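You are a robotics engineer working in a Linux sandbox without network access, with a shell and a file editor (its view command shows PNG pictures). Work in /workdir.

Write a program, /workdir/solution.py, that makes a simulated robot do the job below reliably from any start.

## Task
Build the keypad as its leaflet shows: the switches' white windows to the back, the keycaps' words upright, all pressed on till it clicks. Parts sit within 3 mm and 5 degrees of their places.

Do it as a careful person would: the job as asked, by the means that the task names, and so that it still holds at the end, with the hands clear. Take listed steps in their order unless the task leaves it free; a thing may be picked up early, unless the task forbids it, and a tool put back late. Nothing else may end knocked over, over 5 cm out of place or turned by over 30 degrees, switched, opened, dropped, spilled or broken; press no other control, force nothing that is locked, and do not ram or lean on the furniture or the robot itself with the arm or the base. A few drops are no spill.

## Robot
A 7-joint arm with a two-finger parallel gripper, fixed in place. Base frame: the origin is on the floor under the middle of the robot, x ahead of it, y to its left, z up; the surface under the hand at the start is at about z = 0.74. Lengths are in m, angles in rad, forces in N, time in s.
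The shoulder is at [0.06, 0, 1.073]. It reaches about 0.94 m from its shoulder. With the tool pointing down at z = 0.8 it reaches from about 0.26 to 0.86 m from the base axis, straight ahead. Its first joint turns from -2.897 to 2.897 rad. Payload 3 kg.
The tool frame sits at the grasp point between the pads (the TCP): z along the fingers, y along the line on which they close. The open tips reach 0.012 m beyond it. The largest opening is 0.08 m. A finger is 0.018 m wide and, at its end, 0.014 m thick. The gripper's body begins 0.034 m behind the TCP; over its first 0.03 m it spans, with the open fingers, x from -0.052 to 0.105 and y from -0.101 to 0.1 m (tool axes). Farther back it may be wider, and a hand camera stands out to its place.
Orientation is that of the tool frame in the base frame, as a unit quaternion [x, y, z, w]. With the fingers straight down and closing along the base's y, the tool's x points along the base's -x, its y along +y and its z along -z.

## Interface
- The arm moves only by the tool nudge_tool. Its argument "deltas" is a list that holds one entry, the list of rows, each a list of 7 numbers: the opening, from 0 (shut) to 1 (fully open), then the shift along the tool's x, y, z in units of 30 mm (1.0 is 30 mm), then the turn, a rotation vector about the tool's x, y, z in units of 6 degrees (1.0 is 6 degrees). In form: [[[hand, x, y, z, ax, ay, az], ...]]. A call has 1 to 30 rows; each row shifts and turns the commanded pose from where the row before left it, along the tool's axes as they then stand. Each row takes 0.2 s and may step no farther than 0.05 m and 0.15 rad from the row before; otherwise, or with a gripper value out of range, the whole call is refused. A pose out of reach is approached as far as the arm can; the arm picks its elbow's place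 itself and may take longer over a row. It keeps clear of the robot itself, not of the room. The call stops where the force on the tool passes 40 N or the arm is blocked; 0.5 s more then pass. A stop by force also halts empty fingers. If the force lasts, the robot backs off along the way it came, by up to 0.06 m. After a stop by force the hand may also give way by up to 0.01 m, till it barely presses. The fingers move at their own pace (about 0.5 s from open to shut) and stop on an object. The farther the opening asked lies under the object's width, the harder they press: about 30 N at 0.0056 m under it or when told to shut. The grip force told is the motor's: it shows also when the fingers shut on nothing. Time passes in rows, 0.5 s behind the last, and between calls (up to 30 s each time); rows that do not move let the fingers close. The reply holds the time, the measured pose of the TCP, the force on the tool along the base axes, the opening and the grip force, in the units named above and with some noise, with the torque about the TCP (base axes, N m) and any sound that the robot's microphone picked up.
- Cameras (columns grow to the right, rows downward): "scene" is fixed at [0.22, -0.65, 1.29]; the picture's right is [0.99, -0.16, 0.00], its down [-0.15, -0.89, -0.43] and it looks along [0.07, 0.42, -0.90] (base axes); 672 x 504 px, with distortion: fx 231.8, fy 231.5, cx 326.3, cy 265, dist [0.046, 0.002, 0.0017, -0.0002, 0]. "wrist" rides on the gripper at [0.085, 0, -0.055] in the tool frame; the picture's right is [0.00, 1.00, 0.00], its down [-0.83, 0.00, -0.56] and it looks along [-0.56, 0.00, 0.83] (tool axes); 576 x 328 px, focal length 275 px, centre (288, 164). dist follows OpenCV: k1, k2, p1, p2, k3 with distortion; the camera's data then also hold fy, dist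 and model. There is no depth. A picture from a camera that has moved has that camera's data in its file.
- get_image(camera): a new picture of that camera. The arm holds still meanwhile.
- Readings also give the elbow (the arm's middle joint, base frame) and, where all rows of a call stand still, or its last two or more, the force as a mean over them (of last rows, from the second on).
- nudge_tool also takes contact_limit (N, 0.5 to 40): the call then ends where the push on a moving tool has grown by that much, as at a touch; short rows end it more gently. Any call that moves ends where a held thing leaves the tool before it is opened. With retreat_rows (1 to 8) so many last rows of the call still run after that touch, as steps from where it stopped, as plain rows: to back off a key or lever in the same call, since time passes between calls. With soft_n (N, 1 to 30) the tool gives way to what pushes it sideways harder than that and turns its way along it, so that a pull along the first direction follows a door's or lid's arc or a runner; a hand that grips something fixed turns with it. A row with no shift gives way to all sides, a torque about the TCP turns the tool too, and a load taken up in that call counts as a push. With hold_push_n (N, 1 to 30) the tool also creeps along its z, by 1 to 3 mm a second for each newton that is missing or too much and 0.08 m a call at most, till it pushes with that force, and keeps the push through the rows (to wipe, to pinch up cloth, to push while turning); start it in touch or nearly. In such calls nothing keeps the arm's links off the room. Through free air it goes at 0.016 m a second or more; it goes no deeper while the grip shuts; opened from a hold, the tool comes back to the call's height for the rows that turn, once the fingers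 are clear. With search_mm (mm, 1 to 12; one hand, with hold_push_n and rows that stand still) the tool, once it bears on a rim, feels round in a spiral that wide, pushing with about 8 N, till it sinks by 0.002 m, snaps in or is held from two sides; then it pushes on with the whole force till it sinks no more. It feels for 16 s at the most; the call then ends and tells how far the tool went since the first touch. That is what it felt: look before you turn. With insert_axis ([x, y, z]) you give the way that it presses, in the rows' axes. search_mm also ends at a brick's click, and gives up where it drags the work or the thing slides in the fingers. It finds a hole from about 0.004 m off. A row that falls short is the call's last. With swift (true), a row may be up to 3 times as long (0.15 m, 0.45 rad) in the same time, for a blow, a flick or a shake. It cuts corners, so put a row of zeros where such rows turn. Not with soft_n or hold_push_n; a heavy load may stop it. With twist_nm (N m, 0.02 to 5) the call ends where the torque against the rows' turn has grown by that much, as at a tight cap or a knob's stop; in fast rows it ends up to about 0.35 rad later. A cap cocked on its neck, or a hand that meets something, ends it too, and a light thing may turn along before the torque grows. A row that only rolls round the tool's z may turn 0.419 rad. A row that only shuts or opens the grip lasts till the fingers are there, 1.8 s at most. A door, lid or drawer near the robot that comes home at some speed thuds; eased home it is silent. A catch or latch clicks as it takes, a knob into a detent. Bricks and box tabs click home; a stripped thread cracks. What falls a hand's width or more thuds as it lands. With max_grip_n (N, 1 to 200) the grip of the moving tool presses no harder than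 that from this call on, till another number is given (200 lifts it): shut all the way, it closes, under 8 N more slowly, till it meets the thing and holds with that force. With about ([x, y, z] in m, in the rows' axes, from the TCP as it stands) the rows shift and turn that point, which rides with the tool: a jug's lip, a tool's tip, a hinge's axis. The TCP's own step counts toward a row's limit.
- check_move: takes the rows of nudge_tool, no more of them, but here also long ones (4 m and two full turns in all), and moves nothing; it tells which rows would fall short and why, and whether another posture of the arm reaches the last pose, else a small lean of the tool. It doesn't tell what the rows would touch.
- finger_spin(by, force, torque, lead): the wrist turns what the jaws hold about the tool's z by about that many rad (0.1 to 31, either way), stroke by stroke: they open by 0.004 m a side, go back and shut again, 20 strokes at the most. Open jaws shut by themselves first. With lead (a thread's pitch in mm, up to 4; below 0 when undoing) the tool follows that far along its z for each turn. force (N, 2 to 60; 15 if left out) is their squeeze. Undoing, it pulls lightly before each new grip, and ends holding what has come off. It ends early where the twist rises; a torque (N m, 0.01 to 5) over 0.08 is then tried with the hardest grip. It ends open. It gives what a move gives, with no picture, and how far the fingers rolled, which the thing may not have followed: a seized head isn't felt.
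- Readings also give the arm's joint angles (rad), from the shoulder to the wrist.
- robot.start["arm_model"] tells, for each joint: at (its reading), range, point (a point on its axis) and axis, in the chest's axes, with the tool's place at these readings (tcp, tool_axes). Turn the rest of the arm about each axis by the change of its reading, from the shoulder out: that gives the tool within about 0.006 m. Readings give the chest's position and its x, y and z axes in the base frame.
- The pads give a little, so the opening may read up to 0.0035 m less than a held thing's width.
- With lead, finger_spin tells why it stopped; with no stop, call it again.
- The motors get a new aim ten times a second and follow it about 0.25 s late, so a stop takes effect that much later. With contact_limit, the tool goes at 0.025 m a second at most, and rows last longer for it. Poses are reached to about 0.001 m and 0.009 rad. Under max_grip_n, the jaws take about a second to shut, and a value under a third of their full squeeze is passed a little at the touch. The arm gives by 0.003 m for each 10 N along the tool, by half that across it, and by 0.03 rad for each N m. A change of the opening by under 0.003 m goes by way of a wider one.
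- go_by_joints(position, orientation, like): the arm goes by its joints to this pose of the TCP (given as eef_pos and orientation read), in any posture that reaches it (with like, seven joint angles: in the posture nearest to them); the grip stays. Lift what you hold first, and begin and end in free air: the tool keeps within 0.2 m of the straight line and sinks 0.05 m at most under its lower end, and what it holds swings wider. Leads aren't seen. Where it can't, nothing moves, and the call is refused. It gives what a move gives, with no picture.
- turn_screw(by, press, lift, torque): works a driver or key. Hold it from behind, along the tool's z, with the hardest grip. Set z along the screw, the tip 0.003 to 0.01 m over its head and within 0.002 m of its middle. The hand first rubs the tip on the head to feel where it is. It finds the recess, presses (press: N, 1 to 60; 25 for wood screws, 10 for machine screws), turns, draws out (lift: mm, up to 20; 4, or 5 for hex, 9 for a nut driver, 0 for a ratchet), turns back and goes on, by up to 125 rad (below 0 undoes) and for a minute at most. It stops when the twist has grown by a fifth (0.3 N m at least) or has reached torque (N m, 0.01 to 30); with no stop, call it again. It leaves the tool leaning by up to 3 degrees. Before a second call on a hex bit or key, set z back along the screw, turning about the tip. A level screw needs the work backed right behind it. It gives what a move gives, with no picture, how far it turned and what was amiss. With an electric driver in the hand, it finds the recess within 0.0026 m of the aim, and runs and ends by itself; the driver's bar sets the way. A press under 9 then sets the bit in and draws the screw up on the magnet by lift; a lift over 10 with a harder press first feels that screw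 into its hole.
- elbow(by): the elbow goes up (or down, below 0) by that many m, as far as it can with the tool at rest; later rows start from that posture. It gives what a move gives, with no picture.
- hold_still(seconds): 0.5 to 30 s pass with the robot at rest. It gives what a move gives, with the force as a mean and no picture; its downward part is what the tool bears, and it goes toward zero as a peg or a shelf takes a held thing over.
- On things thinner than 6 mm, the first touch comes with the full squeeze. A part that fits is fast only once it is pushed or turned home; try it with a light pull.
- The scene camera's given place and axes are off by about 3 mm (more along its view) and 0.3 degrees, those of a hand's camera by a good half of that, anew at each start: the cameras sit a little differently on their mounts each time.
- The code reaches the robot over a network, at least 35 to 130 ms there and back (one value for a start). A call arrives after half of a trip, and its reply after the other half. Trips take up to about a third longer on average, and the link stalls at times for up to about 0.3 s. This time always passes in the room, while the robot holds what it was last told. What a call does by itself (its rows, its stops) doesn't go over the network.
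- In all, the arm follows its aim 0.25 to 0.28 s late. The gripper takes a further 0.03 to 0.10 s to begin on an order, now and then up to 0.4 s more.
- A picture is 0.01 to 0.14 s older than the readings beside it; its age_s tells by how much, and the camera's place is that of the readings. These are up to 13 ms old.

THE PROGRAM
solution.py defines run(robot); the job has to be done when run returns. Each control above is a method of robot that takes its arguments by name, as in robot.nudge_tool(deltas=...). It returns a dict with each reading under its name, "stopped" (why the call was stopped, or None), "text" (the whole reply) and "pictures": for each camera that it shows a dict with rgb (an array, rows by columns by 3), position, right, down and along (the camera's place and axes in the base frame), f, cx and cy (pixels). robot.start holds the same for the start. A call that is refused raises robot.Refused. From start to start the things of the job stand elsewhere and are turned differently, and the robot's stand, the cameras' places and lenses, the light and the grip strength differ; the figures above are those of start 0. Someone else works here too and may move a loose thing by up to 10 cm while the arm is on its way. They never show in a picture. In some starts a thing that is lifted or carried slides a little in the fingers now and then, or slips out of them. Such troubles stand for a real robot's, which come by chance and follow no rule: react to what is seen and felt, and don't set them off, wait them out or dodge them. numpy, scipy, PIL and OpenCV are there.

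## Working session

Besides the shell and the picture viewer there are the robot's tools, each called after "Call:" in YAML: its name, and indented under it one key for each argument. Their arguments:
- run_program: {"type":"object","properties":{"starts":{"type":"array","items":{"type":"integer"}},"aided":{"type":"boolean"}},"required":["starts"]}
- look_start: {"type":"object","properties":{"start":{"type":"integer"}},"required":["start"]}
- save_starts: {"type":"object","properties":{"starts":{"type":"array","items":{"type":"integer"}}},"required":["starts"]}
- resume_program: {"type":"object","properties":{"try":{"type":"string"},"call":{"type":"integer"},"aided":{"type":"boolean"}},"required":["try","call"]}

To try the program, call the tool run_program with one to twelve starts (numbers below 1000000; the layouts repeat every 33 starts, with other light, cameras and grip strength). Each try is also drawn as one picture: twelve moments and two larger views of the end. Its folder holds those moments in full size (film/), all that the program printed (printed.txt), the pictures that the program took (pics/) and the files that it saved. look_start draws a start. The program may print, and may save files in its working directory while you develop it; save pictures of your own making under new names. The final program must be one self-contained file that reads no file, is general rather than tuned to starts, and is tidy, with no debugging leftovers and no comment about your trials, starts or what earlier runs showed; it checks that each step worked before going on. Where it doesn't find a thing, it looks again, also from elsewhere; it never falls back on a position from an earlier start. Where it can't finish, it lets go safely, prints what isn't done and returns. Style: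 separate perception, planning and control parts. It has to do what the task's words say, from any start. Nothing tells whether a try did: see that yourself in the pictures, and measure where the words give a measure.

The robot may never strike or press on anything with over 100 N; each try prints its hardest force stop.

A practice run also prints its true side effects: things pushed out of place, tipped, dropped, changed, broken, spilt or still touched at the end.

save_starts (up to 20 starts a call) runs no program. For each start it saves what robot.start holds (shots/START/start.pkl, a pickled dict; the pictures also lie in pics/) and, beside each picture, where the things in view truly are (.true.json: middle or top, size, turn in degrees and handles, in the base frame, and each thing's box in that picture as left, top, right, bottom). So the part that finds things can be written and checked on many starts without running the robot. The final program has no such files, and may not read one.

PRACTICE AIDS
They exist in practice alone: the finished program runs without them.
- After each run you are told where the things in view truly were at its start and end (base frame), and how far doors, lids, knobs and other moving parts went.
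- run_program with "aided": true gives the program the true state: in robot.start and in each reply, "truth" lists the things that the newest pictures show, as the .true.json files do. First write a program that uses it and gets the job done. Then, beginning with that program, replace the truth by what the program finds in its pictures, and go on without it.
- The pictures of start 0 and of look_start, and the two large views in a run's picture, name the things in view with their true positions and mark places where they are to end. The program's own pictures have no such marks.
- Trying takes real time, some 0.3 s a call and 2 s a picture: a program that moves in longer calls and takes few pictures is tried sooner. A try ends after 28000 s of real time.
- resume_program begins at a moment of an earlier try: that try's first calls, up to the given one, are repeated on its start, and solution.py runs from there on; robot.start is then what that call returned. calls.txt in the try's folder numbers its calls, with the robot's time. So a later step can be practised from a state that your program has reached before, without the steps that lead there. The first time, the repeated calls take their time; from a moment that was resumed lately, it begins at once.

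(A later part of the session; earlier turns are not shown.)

View /tmp/a.png

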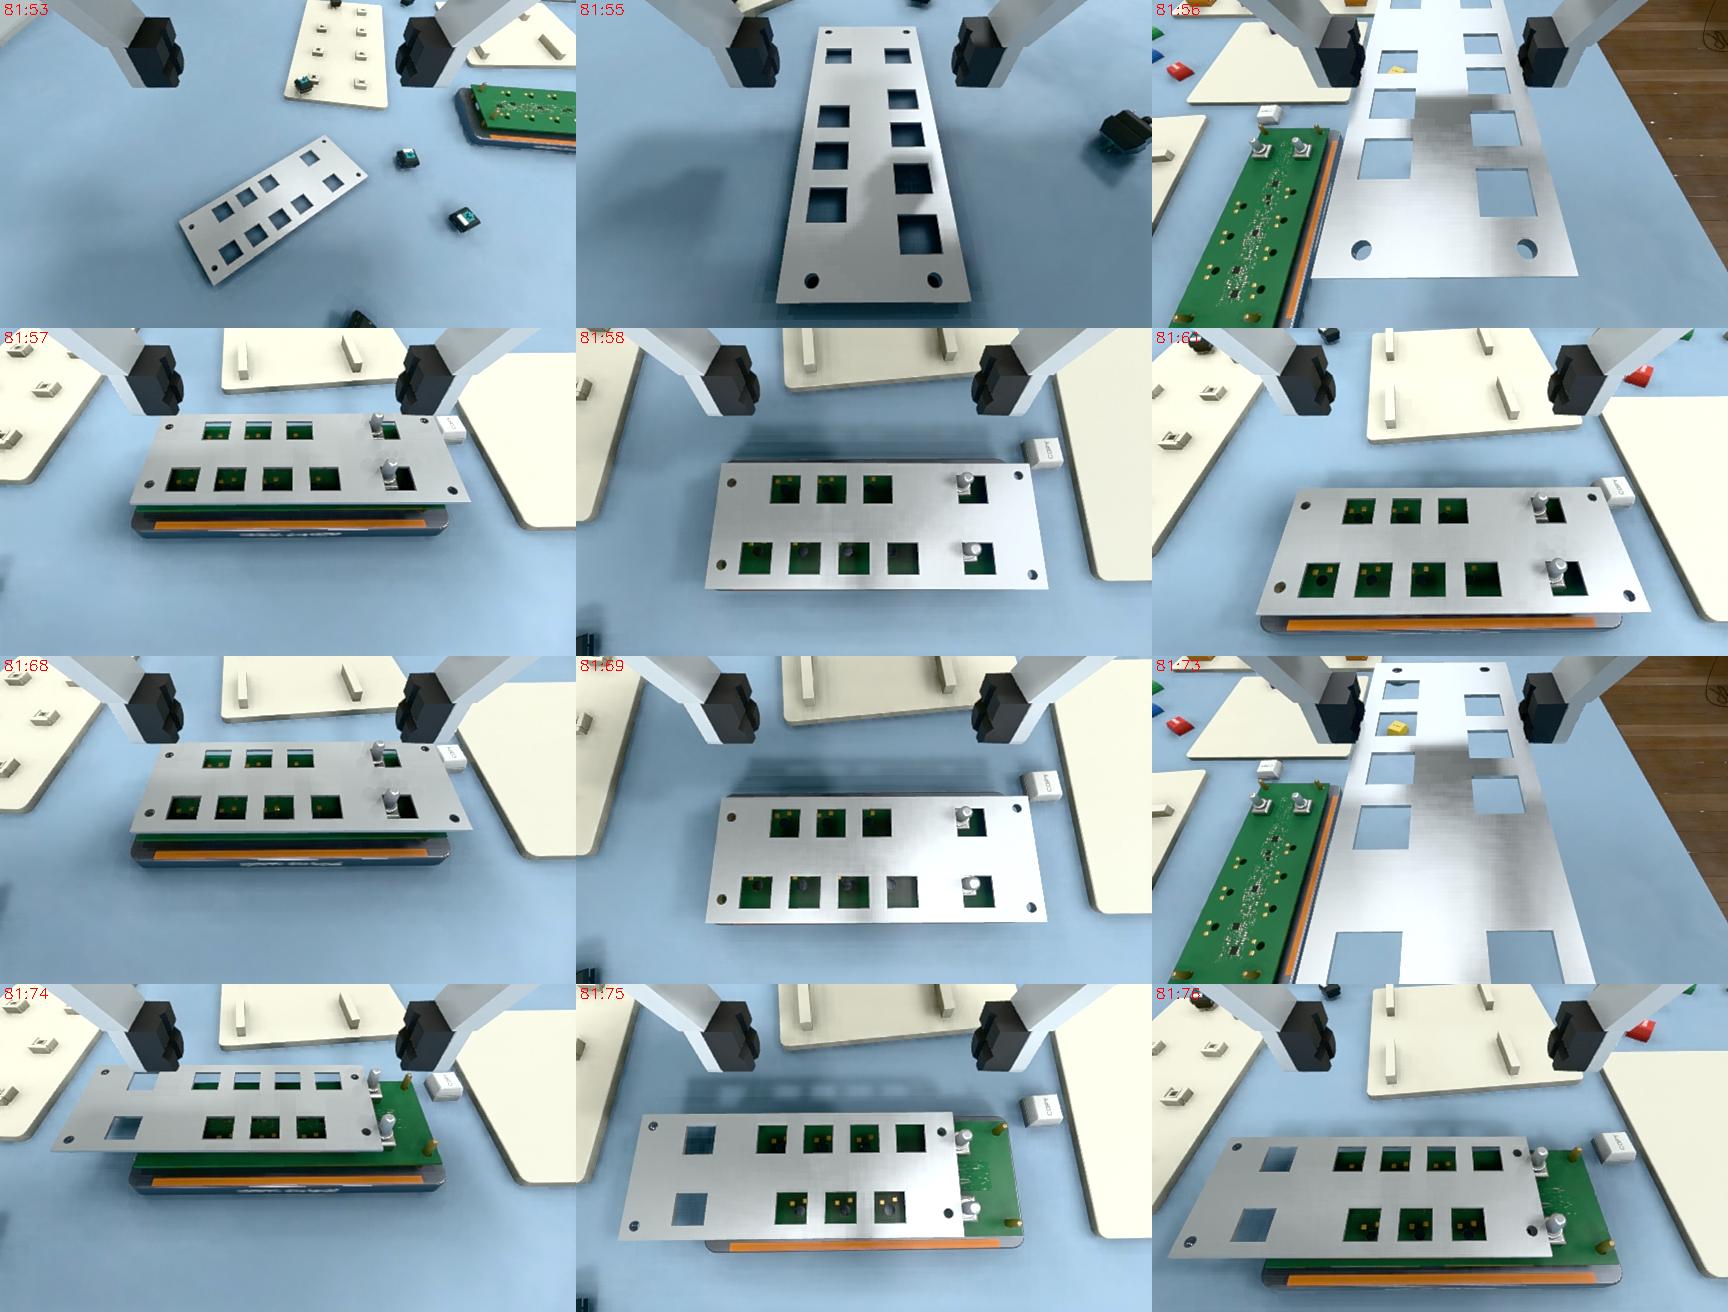

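```bash
cd /workdir && for d in runs/070_* runs/093_* runs/065_start8[2-9] runs/065_start9*; do [ -f $d/log.txt ] && awk -v d=$d '/STEP board/{p="B"} /STEP plate/{p="P"} /STEP switch/{p=""} p&&/creep/{n=split($0,a," "); last[p]=last[p] " " a[n]} p&&/SEARCH/{last[p]=last[p] " S"} END{print d, "B:" last["B"], "  P:" last["P"]}' $d/log.txt; done | cut -c6-230 | head -30
```

```text
070_start100 B: 0.2,-0.0,9.2(0,-0,-0.3) 0.5,-0.3,-0.1(-1,-1,7.4)   P: 0.7,0.3,6.8(0,-0,-0.3) 0.1,-0.3,0.7(-0,-1,2.6)
070_start104 B: -0.4,0.1,9.0(0,2,-0.3) -0.1,0.8,-0.2(0,-1,7.0)   P: -0.3,0.2,6.5(-0,0,-0.3) -0.1,0.0,0.8(-0,-2,3.5)
070_start106 B: 0.3,-0.1,8.6(0,-0,-0.3) 0.9,-0.1,-0.2(1,-0,6.7)   P: 0.1,0.5,7.2(-0,-0,-0.4) -0.0,-0.2,0.6(-0,-2,4.7)
070_start107 B: -0.0,0.7,9.2(-1,0,-0.3) 0.0,0.3,0.1(-0,-0,6.2)   P: -0.0,-0.0,7.1(0,0,-0.5) -0.7,-0.2,0.7(-1,-2,4.7)
070_start108 B: -0.2,0.4,8.2(-0,1,-0.6) 0.0,1.1,0.2(-1,-2,7.3)   P: 0.1,0.3,6.7(-0,-0,-0.4) -0.2,-0.0,0.7(-1,-1,2.9)
070_start109 B: 0.1,0.4,8.2(-0,-0,-0.6) 0.8,0.8,-0.2(0,0,5.9)   P: 0.5,0.6,6.6(0,-0,-0.4) 0.7,-0.3,0.6(-1,-1,5.0)
070_start110 B: 0.3,0.3,8.1(-0,-1,-0.2) 0.8,0.2,-0.3(-1,-2,7.2)   P: -0.3,0.3,7.2(3,-2,1.1) 0.2,-1.1,0.5(-2,1,2.9)
070_start92 B: 0.4,-0.2,8.9(-0,3,0.1) 0.4,0.7,-0.1(-1,1,6.7)   P: -0.2,0.5,6.7(-0,-0,-0.3) -0.1,-0.1,0.8(-0,-2,4.0)
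070_start94 B: -0.3,0.4,9.0(-0,-0,-0.4) -0.2,0.5,-0.1(1,0,6.5)   P: 0.6,-0.0,7.1(-0,-0,-0.3) 0.4,0.2,0.6(-1,-2,5.3)
070_start95 B: -0.3,-0.6,8.5(1,0,-0.6) 0.4,-0.9,-0.5(0,-0,6.8)   P: -0.0,-0.0,6.9(-0,-1,0.1) -0.1,-0.7,0.6(1,-4,5.3)
093_start79 B: -0.6,0.4,8.7(-1,-3,-0.4) -0.2,0.1,-0.4(-0,-2,7.6)   P: -0.0,0.2,7.2(-0,-0,0.3) -0.2,-0.8,0.2(-1,-5,3.4)
093_start81 B: 0.1,-0.5,8.8(0,1,-0.4) 0.5,-0.1,-0.4(0,1,7.0)   P: 0.3,-0.3,10.8(-0,-1,5.0) S 1.9,-3.3,5.9(-1,-2,7.4) -1.2,0.8,6.7(-2,1,2.3) -1.1,1.2,5.9(-4,-2,10.3) 0.1,0.2,11.9(1,-0,9.2) S 0.5,-0.5,10.0(-1,-1,5.0) S
093_start96 B: -0.2,-0.3,8.5(-1,-1,0.1) -0.7,-0.3,0.0(-0,-2,7.6)   P: -0.4,-0.2,6.2(0,-1,2.1) -0.6,-0.4,0.7(0,-2,2.6)
093_start97 B: -0.0,0.4,9.1(-0,1,-0.4) 0.5,0.3,0.0(-1,-1,7.2)   P: 0.1,0.1,6.6(0,0,-0.2) 0.1,0.4,0.7(-0,-2,4.9)
065_start85 B: -0.5,0.5,9.1(0,-1,-0.4) -0.2,0.3,-0.2(0,-2,8.2)   P: 0.2,-0.3,7.0(1,3,0.8) -0.0,0.1,0.6(1,-2,5.0)
065_start90 B:   P:
065_start92 B: -0.4,0.1,8.9(-0,0,-0.6) -0.3,0.9,-0.1(-0,-1,6.8)   P: -0.0,0.9,6.7(0,0,0.1) 0.0,-0.0,0.7(-0,1,3.8)
065_start94 B: 0.3,0.1,8.3(-0,-0,-0.4) 0.4,0.5,-0.3(-1,-2,7.8)   P: -0.4,0.2,6.7(0,0,-0.4) -0.3,-0.1,0.5(-0,-1,2.8)
065_start95 B: -0.0,-0.3,9.2(1,0,-0.2) 0.9,-0.6,-0.2(0,0,7.1)   P: 0.2,-0.6,7.1(-1,-0,-0.3) -0.1,-0.9,0.7(-3,-4,3.1)
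```

```bash
cd /workdir && sed -n 65,304p src/32_parts.py
```

```text
def spots(kind, views, grid, rises):
    """Where on a grid, raised by one of some heights, the views show a blob like a part's: (strength, place)."""
    width = kind.radius / np.linalg.norm(grid[0, 1] - grid[0, 0])
    sums, counts = np.zeros((2, len(rises), *grid.shape[:2]))
    for view in views:
        shown = np.float32(view.clear & ~view.ignored)
        layer = np.maximum.reduce([view.likeness(kind.looks[material][0]) for material in kind.looks
                                   if kind.looks[material][0] in (*HUES, "black", "white", "steel")])
        layer = cv2.morphologyEx(layer, cv2.MORPH_OPEN, np.ones((4, 4))) * shown
        for index, rise in enumerate(rises):
            pixels = view.project(grid + rise * Z)
            weight = ramp(cv2.GaussianBlur(view.sample(pixels, shown), (0, 0), width / 2), 0.5, 0.9)
            level = view.sample(pixels, layer)
            sums[index] += weight * (cv2.GaussianBlur(level, (0, 0), width / 2) - cv2.GaussianBlur(level, (0, 0), 1.5 * width))
            counts[index] += weight
    strength = sums / (counts + 0.3)
    best = strength.max(0)
    peaks = np.argwhere((best == ndimage.maximum_filter(best, int(3 * width))) & (best > 0.06))
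    return sorted(((best[row, column], grid[row, column] + rises[strength[:, row, column].argmax()] * Z)
                   for row, column in peaks), key=lambda spot: -spot[0])


@cache
def skin(kind):
    """A part's surface by its materials: the pieces' middles and weighted normals."""
    points, normals, materials = kind.shape.patches(1.25 * MM if kind.small else 4 * MM)
    return [(material, points[materials == material], weight * normals[materials == material])
            for material, (_, weight) in kind.looks.items()]


def skyward(poses, eyes, normals):
    """For each pose and piece of a shiny part: whether it mirrors the grey ceiling to the eye, from 0 to 1."""
    rays, ups, normals = -unit(eyes), poses[:, 2, :3], unit(normals)
    return ramp((rays * ups).sum(1, keepdims=True) - 2 * (rays @ normals.T) * (ups @ normals.T), -0.2, 0.3)


def ribbing(material, relative, grain):
    """How well the grain on a knob, in poses relative to the camera, agrees with ribs along its knurl and plain ends."""
    axes, middles = relative[:, :3, 2], relative[:, :3, 3]
    x, y = unit(axes[:, :2] - middles[:, :2] * axes[:, 2:] / middles[:, 2:]).T[..., None]
    return grain[..., 0] * (x * x - y * y) + grain[..., 1] * 2 * x * y if material == "knurl" else -np.linalg.norm(grain, axis=2)


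def overlap(kind, poses, views):
    """For each pose of a part: how much of its picture agrees with the views' colours, and how large that is."""
    total, whole = np.zeros(len(poses)), 0
    for view in views:
        relative = inverse(view.pose) @ poses
        eyes = -np.einsum("nji,nj->ni", relative[:, :3, :3], relative[:, :3, 3])
        for material, points, normals in skin(kind):
            local = points @ relative[:, :3, :3].mT + relative[:, None, :3, 3]
            pixels = view.focal * local[..., :2] / local[..., 2:] + view.centre
            areas = np.maximum(eyes @ normals.T - (points * normals).sum(1), 0) / local[..., 2] ** 3
            evidence = view.sample(pixels, view.evidence(kind.looks[material][0]))
            if kind is KNOB_KIND:
                areas *= skyward(poses, eyes, normals) + 0.05
                evidence += 0.7 * ribbing(material, relative, view.sample(pixels, view.grain))
            total += (areas * evidence).sum(1)
            whole += areas.sum(1)
    return total, whole


def share_shown(kind, pose, views):
    """The overlap of one pose, from -1 to 1."""
    total, whole = overlap(kind, pose[None], views)
    return total[0] / whole[0]


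def lowest(shape, poses):
    return (poses[..., 2, :3] @ shape.corners.T).min(-1) + poses[..., 2, 3]


def agreement(kind, poses, views):
    """The overlap, less what a pose loses by sinking into the bench."""
    total, whole = overlap(kind, poses, views)
    return total - whole * ramp(BENCH - lowest(kind.shape, poses), 0.5 * MM, 8 * MM)


@cache
def attitudes(kind):
    """Rotations that cover, in steps of some 15 degrees, the ways in which a part may lie."""
    step, steepest = (15 * DEG, np.pi) if kind.small else (10 * DEG, 25 * DEG)
    return np.array([turn(Z * yaw) @ turn(X * tilt) @ turn(Z * spin)
                     for tilt in np.arange(0, steepest + 1e-6, step)
                     for yaw in np.arange(0, 2 * np.pi, step) if tilt or not yaw
                     for spin in np.arange(0, 2 * np.pi / kind.folds, step)])


def variants(kind, pose):
    """The poses that give a part the same outline."""
    if kind is KNOB_KIND:
        return [pose, pose @ turned(X * np.pi)]
    return [pose @ turned(Z * 2 * np.pi * k / kind.folds) for k in range(kind.folds)]


def distinct(kind, poses, scores, count):
    """The best-scoring poses of those that differ clearly from each other."""
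    chosen, scores = [], scores.copy()
    while len(chosen) < count and scores.max() > -np.inf:
        chosen.append(poses[scores.argmax()])
        alike = poses[:, :3, 2] @ chosen[-1][:3, 2] > np.cos(14 * DEG)
        spin = np.arctan2(*(poses[:, :3, 0] @ chosen[-1][:3, 1::-1]).T)
        scores[alike & (np.abs(wrapped(spin * kind.folds)) / kind.folds < 14 * DEG)] = -np.inf
    return np.array(chosen)


def climbed(kind, poses, views, freedom, rounds=10, tries=24):
    """Improves each pose's overlap by random steps that grow ever smaller."""
    random = np.random.default_rng(0)
    for size in np.geomspace(1, 0.2, rounds):
        steps = random.normal(size=(len(poses), tries, 6)) * size * freedom * np.repeat([kind.radius / 12, 6 * DEG], 3)
        steps[:, 0] = 0
        moves = np.tile(np.eye(4), (len(poses), tries, 1, 1))
        moves[..., :3, :3] = Rotation.from_rotvec(steps[..., 3:].reshape(-1, 3)).as_matrix().reshape(-1, tries, 3, 3)
        moves[..., :3, 3] = steps[..., :3]
        trials = poses[:, None] @ moves
        scores = agreement(kind, trials.reshape(-1, 4, 4), views).reshape(-1, tries)
        poses = trials[np.arange(len(poses)), scores.argmax(1)]
    return poses, scores.max(1)


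def merit(kind, fit, views):
    """How well a fitted pose explains the views by edges, colours and marks, and how likely it is."""
    marks = word_match(kind.word, fit.pose, views) if kind.word else bore_match(fit.pose, views) / 2 if kind is KNOB_KIND else 0
    return (fit.score + 0.7 * share_shown(kind, fit.pose, views) + 0.4 * marks
            - ramp(BENCH - lowest(kind.shape, fit.pose), 0.8 * MM, 8 * MM) - 0.06 * ramp(tilt_of(fit.pose), 0, 6 * DEG))


def locate(kind, views, place, hiding=()):
    """The pose of a part that lies about a place, and its edge score."""
    tumbled = np.array([pose for axes in attitudes(kind) for pose in variants(kind, pose_of(place, axes))[:1 if kind.word else 4]])
    tumbled[:, 2, 3] += np.maximum(BENCH - lowest(kind.shape, tumbled), 0)
    level = tumbled[tumbled[:, 2, 2] > 0.999]
    level[:, 2, 3] -= lowest(kind.shape, level)
    offsets = np.linspace(-0.6, 0.6, 7) * kind.radius
    groups = [(tumbled, RIGID, 22, 5)] + [
        (np.array([shifted(pose, (x, y, BENCH + floor)) for pose in level for x in offsets for y in offsets]), ON_LEVEL, 2, 1)
        for floor in (0, TRAY_HEIGHT, RAIL_HEIGHT)]
    fits = []
    for poses, freedom, many, few in groups:
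        poses = distinct(kind, poses, agreement(kind, poses, views), many)
        for pose in distinct(kind, *climbed(kind, poses, views, freedom), few):
            for variant in variants(kind, pose):
                loose = LEVEL if kind.small and freedom is ON_LEVEL else RIGID
                fit = fit_shape(kind.shape, variant, views, (4, 3, 2, 1.5), loose, hiding=hiding)
                if kind.small and loose is RIGID and tilt_of(fit.pose) < 8 * DEG:
                    fit = fit_shape(kind.shape, levelled(fit.pose), views, (2, 1.5), LEVEL, hiding=hiding)
                fits.append(fit)
    return max(fits, key=lambda fit: merit(kind, fit, views))


LETTER_WIDTHS = {"I": 0.28, "J": 0.56, "L": 0.61, "T": 0.61, "E": 0.67, "P": 0.67, "S": 0.67, "Y": 0.67, "O": 0.78, "W": 0.94}
WORD_CELL = 0.125 * MM


@cache
def lettering(word):
    """A word as it stands on its keycap, seen from above."""
    widths = [LETTER_WIDTHS.get(letter, 0.72) for letter in word]
    size, letters = WORD_LENGTH / WORD_CELL / (sum(widths) - 0.08), []
    for letter, width in zip(word, widths):
        ink = cv2.putText(np.zeros((160, 160), np.uint8), letter, (20, 130), cv2.FONT_HERSHEY_SIMPLEX, 4, 255, 18)
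        left, top, across, down = cv2.boundingRect(ink)
        ink = cv2.resize(ink[top:top + down, left:left + across], (int(100 * width) - 10, 70), interpolation=cv2.INTER_AREA)
        letters.append(np.pad(ink, ((15, 15), (5, 5))))
    line = cv2.resize(np.pad(np.hstack(letters), ((0, 0), (10, 10))), None, fx=size / 100, fy=size / 100, interpolation=cv2.INTER_AREA)
    return line.astype(np.float32) * (-1 if word in DARK_WORDS else 1)


def word_match(word, pose, views):
    """How well a keycap's top shows its word upright."""
    ink = lettering(word)
    half = (np.array(ink.shape[::-1]) + 8) / 2 * WORD_CELL
    top = level_grid(shifted(pose, CAP_TOP * pose[:3, 2]), (-half[0], half[0]), (-half[1], half[1]), WORD_CELL)[::-1]
    matches, weights = [0], [1e-3]
    for view in views:
        pixels, towards = view.project(top), view.pose[:3, 3] - pose[:3, 3]
        if unit(towards) @ pose[:3, 2] > 0.3 and view.sample(pixels, np.float32(view.clear)).min() > 0.5:
            scale = np.linalg.norm([pixels[0, 8] - pixels[0, 0], pixels[8, 0] - pixels[0, 0]], axis=1) / 8
            blurred = cv2.GaussianBlur(ink, (0, 0), sigmaX=0.75 / scale[0], sigmaY=0.75 / scale[1])
            matches.append(cv2.matchTemplate(view.sample(pixels).mean(2), blurred, cv2.TM_CCOEFF_NORMED).max())
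            weights.append(scale.prod() ** 2 * 1e4)
    return np.average(matches, weights=weights)


def bore_match(pose, views):
    """How surely a knob's ends show the bore at its bottom and none at its top, from -1 to 1."""
    signs, weights = [0], [0.05]
    square_round = level_grid(np.eye(4), (-6 * MM, 6.1 * MM), (-6 * MM, 6.1 * MM), 0.5 * MM)
    radii = np.linalg.norm(square_round, axis=2)
    for view, side in itertools.product(views, (-1, 1)):
        facing = side * unit(view.pose[:3, 3] - pose[:3, 3]) @ pose[:3, 2]
        pixels = view.project(apply(pose, square_round + side * KNOB_END * Z))
        if facing > 0.25 and view.sample(pixels, np.float32(view.clear)).min() > 0.5:
            seen = np.log(view.sample(pixels).mean(2) + 30)
            middle, rim = seen[radii < 3.5 * MM], seen[(radii > 4.5 * MM) & (radii < 7 * MM)]
            marked = ramp(np.sqrt(np.mean((middle - rim.mean()) ** 2)) - rim.std(), 0.02, 0.08)
            signs.append(side * (1 - 2 * marked) - 2 * ramp(rim.std(), 0.08, 0.2))
            weights.append(facing ** 2)
    return np.average(signs, weights=weights)


def roughness(shape, pose, views):
    """By what share the brightness typically changes from pixel to pixel within a shape's outline."""
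    slopes = [np.hypot(*np.gradient(np.log(view.rgb.mean(2) + 30)))[cv2.erode(np.uint8(view.covered([(shape, pose)], 0)), disc(5)) > 0]
              for view in views]
    return np.median(np.concatenate([*slopes, [0]])) * views[0].camera.blur


def conviction(kind, fit, views):
    """Above 1 where the views leave no doubt of a part and of the way it is turned; below 0 where it is something else."""
    signs = [(fit.score - 0.25) / 0.2, (share_shown(kind, fit.pose, views) + 0.1) / 0.3]
    if kind.word:
        signs.append((0.135 - roughness(kind.shape, fit.pose, views)) / 0.045)
    if tilt_of(fit.pose) < 10 * DEG:
        own, *others = (merit(kind, Fit(pose, fit_shape(kind.shape, pose, views, (1.5,), FIXED).score), views)
                        for pose in variants(kind, fit.pose))
        signs.append(0.3 + (own - max(others, default=0)) / 0.05)
        if kind.word:
            signs.append((word_match(kind.word, fit.pose, views) - 0.35) / 0.25)
    elif kind is KNOB_KIND:
        signs.append((fit.score - 0.37) / 0.17)
    elif kind.double:
        signs.append((fit.score - locate(kind.double, views, fit.pose[:3, 3]).score) / 0.08)
    return min(signs)


def fit_at_seat(step, keypad, count, views):
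    """The fit of a step's part in or just over its seat on the keypad, so many steps on; None if it is not there."""
    others = [(other.kind.shape, keypad @ other.seat) for other in STEPS[:count] if other is not step and other.kind.small
              and np.linalg.norm((other.seat - step.seat)[:3, 3]) < 0.04 and other.seat[2, 3] >= step.seat[2, 3]]
    freedom = np.array([2e-4, 2e-4, 1, 0.02, 0.02, 0.02])
    fit = fit_shape(step.kind.shape, keypad @ step.seat, views, (6, 4, 3, 2, 1.5), freedom, hiding=others)
    return fit if fit.score > 0.28 and share_shown(step.kind, fit.pose, views) > 0.2 else None


def rise_of(step, keypad, count, views):
    """How far from the level of its seat the views show a step's part; infinite if it is not there."""
    fit = fit_at_seat(step, keypad, count, views)
    return abs(fit.pose[2, 3] - (keypad @ step.seat)[2, 3]) if fit else np.inf
```

```bash
cd /workdir && cp -r src bak/src_093 && wc -l src/*.py && cat src/60_job.py
```

```text
    21 src/00_head.py
   173 src/10_geom.py
   178 src/20_product.py
   236 src/30_see.py
    49 src/31_find.py
   304 src/32_parts.py
    93 src/40_kin.py
   264 src/41_plan.py
    64 src/42_place.py
   133 src/50_arm.py
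   207 src/55_scout.py
   305 src/60_job.py
  2027 total


@dataclass
class Held:
    kind: Kind
    hold: Hold
    grip: np.ndarray                  # the tool in the hold's frame

    @property
    def part(self):
        """The part's pose in the tool's frame."""
        return inverse(self.hold.frame @ self.grip)

    @property
    def corners(self):
        return apply(self.part, self.kind.shape.corners)


class Fitter:
    """Picks parts up, sets them down and presses them home."""

    GRIP, PUSH, ROOM = 20.0, 6.0, 3.5 * MM

    def __init__(self, arm, scout):
        self.arm, self.scout, self.kinematics = arm, scout, arm.kinematics
        self.held = None
        self.failed_grasps = []
        self.retake = False               # whether the part in the next seat has to come out again
        self.jams = 0                     # how often in a row the plate has come up with the board
        self.clearing = None              # the obstacles before that pair was laid among them
        self.bites = itertools.cycle(itertools.product(np.array([10, -30, 50, -10, 30, -50]) * MM, (9 * MM, -9 * MM)))

    @property
    def place(self):
        return self.scout.place

    def carry(self, target):
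        self.arm.travel(self.place.airspace(), target, self.held.corners)
        self.check_grip()

    def check_grip(self):
        hold = self.held.hold
        least, most = -2 if 4 * MM < hold.length < 20 * MM else -3.2, 0.8 if len(hold.tips) else 3
        if not least * MM < self.arm.width - hold.width < most * MM:
            raise Mishap(f"the fingers do not hold the {self.held.kind.name} as they should")

    def pick(self, sighting, grasp):
        arm, kind, pose = self.arm, sighting.kind, sighting.fit.pose
        up = unit(Z - grasp.tool[:3, 1] * grasp.tool[2, 1])
        arm.open_to(grasp.opening)
        arm.travel(self.place.airspace(), shifted(grasp.tool, 28 * MM * up))
        view = arm.picture()
        again = fit_shape(kind.shape, pose, [view], (3, 2, 1.5), np.repeat([0.5 * MM, 0.02], 3))
        if again.score + share_shown(kind, again.pose, [view]) / 2 < 0.4 or np.linalg.norm(again.pose[:3, 3] - pose[:3, 3]) > 2.5 * MM:
            raise Mishap(f"the {kind.name} is no longer as it was seen")
        freedom = LEVEL if tilt_of(pose) < 0.01 * DEG else RIGID
        pose, seen = fit_shape(kind.shape, pose, [*sighting.views, view], (2, 1.5), freedom).pose, pose
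        tool = pose @ inverse(seen) @ grasp.tool
        self.failed_grasps.append(tool)
        arm.through([shifted(tool, 20 * MM * up)], rest=1)
        if not arm.feel_to(tool, 3) and np.linalg.norm(arm.pose[:3, 3] - tool[:3, 3]) > 1 * MM:
            raise Mishap(f"the fingers met something beside the {kind.name}")
        arm.settle(tool, 0.5 * MM, 3)
        arm.set_opening(0, max_grip_n=self.GRIP if kind.small else 1.5 * self.GRIP)
        off = (inverse(pose @ grasp.hold.frame) @ arm.pose)[:3, 3] - (inverse(pose @ grasp.hold.frame) @ tool)[:3, 3]
        self.held = Held(kind, grasp.hold, shifted(grasp.grip, off * (1, 0, 1)))
        self.check_grip()
        arm.move_by(25 * MM * up, 6 * MM)
        self.check_grip()
        self.failed_grasps.clear()

    def let_go(self, gently=False):
        arm = self.arm
        arm.set_opening(arm.width + self.ROOM, max_grip_n=1 if gently else self.GRIP)
        self.held = None
        arm.move_by(25 * MM * Z, 6 * MM)
        arm.steps([STILL], max_grip_n=self.GRIP)

    def set_down(self, prise=False):
        """Lays the held part on free bench; a board can then be rocked on a plate in which its socket has caught."""
        arm, held = self.arm, self.held
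        tool = plan_set_down(self.kinematics, self.clearing if prise else self.place.obstacles(), held.kind, held.hold, held.grip, prise)
        if tool is None:
            raise Mishap(f"there is no free place for the {held.kind.name}")
        arm.travel(self.place.airspace(), shifted(tool, 12 * MM * Z), held.corners)
        spare = apply(tool, hand_points(held.hold.width))[:, 2].min() - BENCH - 0.8 * MM
        arm.feel_to(shifted(tool, (2 * MM if prise else -min(spare, 3 * MM)) * Z), 2)
        if prise:
            levers = [arm.aim @ prising(held.hold, held.grip, share) for share in np.linspace(0, 1, 9)]
            arm.through(3 * (levers + levers[::-1]) + levers + [shifted(pose, 6 * MM * Z) for pose in levers[::-1]], swing=0.04)
        self.scout.expect(held.kind, (arm.pose @ held.part)[:3, 3])
        self.let_go()

    def squeeze(self, pose):
        """Feels along a board for a place where the jaws span both it and an edge of the plate under it, and shuts them there."""
        arm, middle = self.arm, plan_straddle(self.kinematics, pose)
        for along, aside in itertools.islice(self.bites, 12):
            tool = middle @ pose_of((along, aside, 0))
            arm.open_to(FULL_OPENING)
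            arm.travel(self.place.airspace(), shifted(tool, 20 * MM * Z))
            if arm.feel_to(tool, 2):
                arm.set_opening(0, max_grip_n=2 * self.GRIP)
                middle, bitten = middle @ pose_of(aside * Y), arm.width > BOARD_KIND.holds[0].width + 1.5 * MM
                arm.wait(15 if bitten else 1)
                arm.set_opening(FULL_OPENING)
                if bitten:
                    break
        arm.move_by(25 * MM * Z, 6 * MM)
        self.scout.expect(BOARD_KIND, np.r_[middle[:2, 3], pose[2, 3]])

    def work_loose(self):
        """Rocks and then squeezes the held board, to get its socket out of the plate."""
        if self.jams > 8:
            raise Impasse("the board is stuck fast to the plate")
        self.clearing = self.clearing or self.place.obstacles()
        self.set_down(prise=True)
        self.squeeze(self.scout.find(BOARD_KIND).fit.pose)

    def drag(self, sighting):
        arm, kind, pose = self.arm, sighting.kind, sighting.fit.pose
        way = plan_drag(self.kinematics, self.place.obstacles(LOW_CLUTTER), kind, pose)
        if way is None:
            raise Mishap(f"the fingers cannot get at the {kind.name}")
        start, end = way
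        arm.open_to(0)
        arm.travel(self.place.airspace(), shifted(start, 10 * MM * Z))
        arm.feel_to(shifted(start, -3 * MM * Z), 2)
        arm.move_by(end[:3, 3] - start[:3, 3], 2 * MM, hold_push_n=3 if kind.small else 6)
        arm.move_by(25 * MM * Z, 6 * MM)
        self.scout.expect(kind, pose[:3, 3] + end[:3, 3] - start[:3, 3])
        self.failed_grasps.clear()

    def regard_held(self, view):
        """Brings the grip up to date; returns whether the part still sits fit for mounting."""
        held = self.held
        freedom = np.array([1, 1e-3, 1e-5, 1e-3, 1e-3, 1e-3] if held.kind.small else [1, 3e-4, 1, 0.01, 1, 2e-3])
        frame = view.tool @ inverse(held.grip)
        fit = fit_shape(held.kind.shape, frame, [view], (4, 3, 2, 1.5), freedom)
        if held.kind.small:
            slip = step_between(frame, fit.pose)[0]
            held.grip = shifted(held.grip, -slip / 2 * X)         # one view cannot tell a slip along the pads from one down them
            return fit.score > 0.25 and abs(slip) < 3 * MM
        held.grip = inverse(fit.pose) @ view.tool
        return fit.score > 0.4

    def insert(self, step):
        """Takes the held part to its seat and puts it in; returns False if it has to be taken anew."""
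        arm, place, held, kind = self.arm, self.place, self.held, step.kind
        seated = place.seat(step) @ step.lean @ held.grip
        self.carry(plan_last_look(place.keypad, seated, kind.small))
        view = arm.picture()
        if not self.scout.follow_keypad([view], place.done, 0 if kind.small else 2.5 * MM, [(kind.shape, view.tool @ held.part)]):
            raise Mishap("the keypad is no longer where it was")
        if not self.regard_held(view):
            return False
        seated, arm.sounds = place.seat(step) @ step.lean @ held.grip, ""
        self.carry(shifted(seated, (kind.entry + 7 * MM) * Z))
        for height, within in ((4.5 * MM, 1 * MM), (1.5 * MM, 0.6 * MM)):
            hover = shifted(seated, (kind.entry + height) * Z)
            arm.through([hover], 2 * MM, rest=2)
            arm.settle(hover, within, 3)
        arm.steps([STILL] * 3)
        self.check_grip()
        unloaded = arm.force
        entered = lambda: arm.clicked or arm.pose[2, 3] - seated[2, 3] < max(kind.entry - 2.2 * MM, 1 * MM)
        self.creep(seated, unloaded, 3.0, entered)
        if not entered():
            arm.steps([STILL] * 3, hold_push_n=self.PUSH, search_mm=3)
        if not entered():
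            arm.move_by(20 * MM * Z)
            return False
        if step.leans:
            arm.through([arm.pose], rest=1)
        else:
            self.creep(seated, unloaded, self.PUSH, lambda: arm.clicked and arm.force[2] - unloaded[2] > self.PUSH / 2)
        self.let_go(gently=step.leans)
        return True

    def creep(self, seated, unloaded, push, done):
        """Lowers the held part in small steps, giving way to side forces, till it bears with a push or is done."""
        arm = self.arm
        for _ in range(25):
            left, force = arm.pose[2, 3] - seated[2, 3], arm.force - unloaded
            across = np.hypot(*force[:2])
            if done() or force[2] > push + min(0.7 * across, push) or left < -2.5 * MM:
                return
            sideways = force * (1, 1, 0) * 0.15 * MM * ramp(across, 0.7, 1.5)
            down = np.clip((push + 1 - force[2]) * 0.25 * MM, 0.4 * MM, 1.5 * MM if left > 3 * MM else 0.8 * MM)
            arm.move_by(sideways - down * Z, rest=2)

    def press(self, step):
        """Presses on a part in its seat with the shut fingertips."""
        arm, seat = self.arm, self.place.seat(step)
        tools = np.array([seat @ pose_of(step.kind.crown + TIP * Z, tool_down(facing)) for facing in (0, np.pi)])
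        tool = tools[self.kinematics.solve(tools)[1].argmax()]
        arm.open_to(0)
        arm.travel(self.place.airspace(), shifted(tool, 12 * MM * Z))
        arm.feel_to(shifted(tool, -3 * MM * Z), 2)
        arm.steps([STILL] * 8, hold_push_n=1.5 * self.PUSH)
        arm.move_by(25 * MM * Z, 6 * MM)

    def secure(self, step):
        """Makes sure that the part just put in is home, and presses it if it has not clicked or stands proud."""
        count = self.place.done + 1
        rise = self.scout.inspect([step], count)[0]
        if rise < 6 * MM and (rise > SEAT_PLAY or not self.arm.clicked and step.kind is not BOARD_KIND):
            self.press(step)
            rise = self.scout.inspect([step], count)[0]
            self.retake = rise > SEAT_PLAY
        if rise > (3 * MM if self.arm.clicked else SEAT_PLAY):
            raise Mishap(f"the {step.kind.name} does not show in its seat")
        self.retake = False
        self.scout.note_progress()

    def choose_grasp(self, step, pose):
        holds, seat = SHAFT_HOLDS if self.jams else step.kind.holds, self.place.seat(step) @ step.lean
        grasps = (plan_grasp(self.kinematics, self.place.obstacles(clutter), step.kind, holds, pose, seat, self.failed_grasps)
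                  for clutter in (CLUTTER_HEIGHT, LOW_CLUTTER))
        return next(filter(None, grasps), None)

    def mount(self, step):
        """Finds a part, takes it anew till it is held the right way, and puts it in its seat."""
        retake, self.retake = self.retake, False
        if not retake and self.scout.shows_in_seat(step):
            self.arm.sounds, self.retake = "", True
            return self.secure(step)
        for _ in range(8):
            sighting = self.scout.find(step.kind)
            grasp = self.choose_grasp(step, sighting.fit.pose)
            if grasp is None:
                self.drag(sighting)
                continue
            self.pick(sighting, grasp)
            caught = step.kind is BOARD_KIND and self.arm.weigh() > BOARD_WEIGHT + PLATE_WEIGHT / 2
            self.jams = self.jams + 1 if caught else 0
            if caught:
                self.work_loose()
            elif grasp.mounts and self.insert(step):
                return self.secure(step)
            else:
                self.set_down()
        raise Mishap(f"the {step.kind.name} does not come to lie right")

    def finish(self):
        """Presses every keycap and knob once more, as a finger beside it may have loosened it, and checks them all."""
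        topmost = [step for step in STEPS if step.kind.word or step.kind is KNOB_KIND]
        for step, rise in zip(topmost, self.scout.inspect(topmost, len(STEPS))):
            if rise < 6 * MM:
                self.press(step)
        amiss = [step.name for step, rise in zip(topmost, self.scout.inspect(topmost, len(STEPS))) if rise > 3 * MM]
        if amiss:
            raise Mishap("not seen in place: " + ", ".join(amiss))

    def empty_hand(self):
        """Gets the hand empty and clear after a mishap."""
        arm = self.arm
        arm.steps([STILL] * 4)
        if self.held and arm.width > 3 * MM and arm.pose[2, 3] > BENCH + 0.04:
            with suppress(Mishap):
                return self.set_down()
            if arm.width > 3 * MM:
                arm.feel_to(shifted(arm.pose, (BENCH + TIP - arm.pose[2, 3]) * Z), 2)
        if self.held:
            self.let_go()
        else:
            arm.move_by(25 * MM * Z, 6 * MM)


# ======================================================================================
# The job
# ======================================================================================

def attempt(action, fitter, tries):
    """Does something, with a fresh look round after each mishap; returns whether it came off."""
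    for again in range(tries):
        try:
            if again and fitter.scout.tidy:
                fitter.scout.survey()
            action()
            return True
        except Mishap as mishap:
            print(f"Trouble: {mishap}.")
            with suppress(Mishap):
                fitter.empty_hand()
            if isinstance(mishap, Impasse):
                break
    return False


def assemble(fitter):
    """Goes through the steps; returns the names of what is not done."""
    if not attempt(fitter.scout.get_bearings, fitter, 4):
        return [step.name for step in STEPS]
    for index, step in enumerate(STEPS):
        if not attempt(partial(fitter.mount, step), fitter, 10):
            return [step.name for step in STEPS[index:]]
    return [] if attempt(fitter.finish, fitter, 2) else ["the last check"]


def run(robot):
    arm = Arm(robot)
    left = assemble(Fitter(arm, Scout(arm)))
    with suppress(Mishap):
        arm.move_by(0.06 * Z, 0.03)
    print("Not done: " + ", ".join(left) if left else "The keypad is built.")
```

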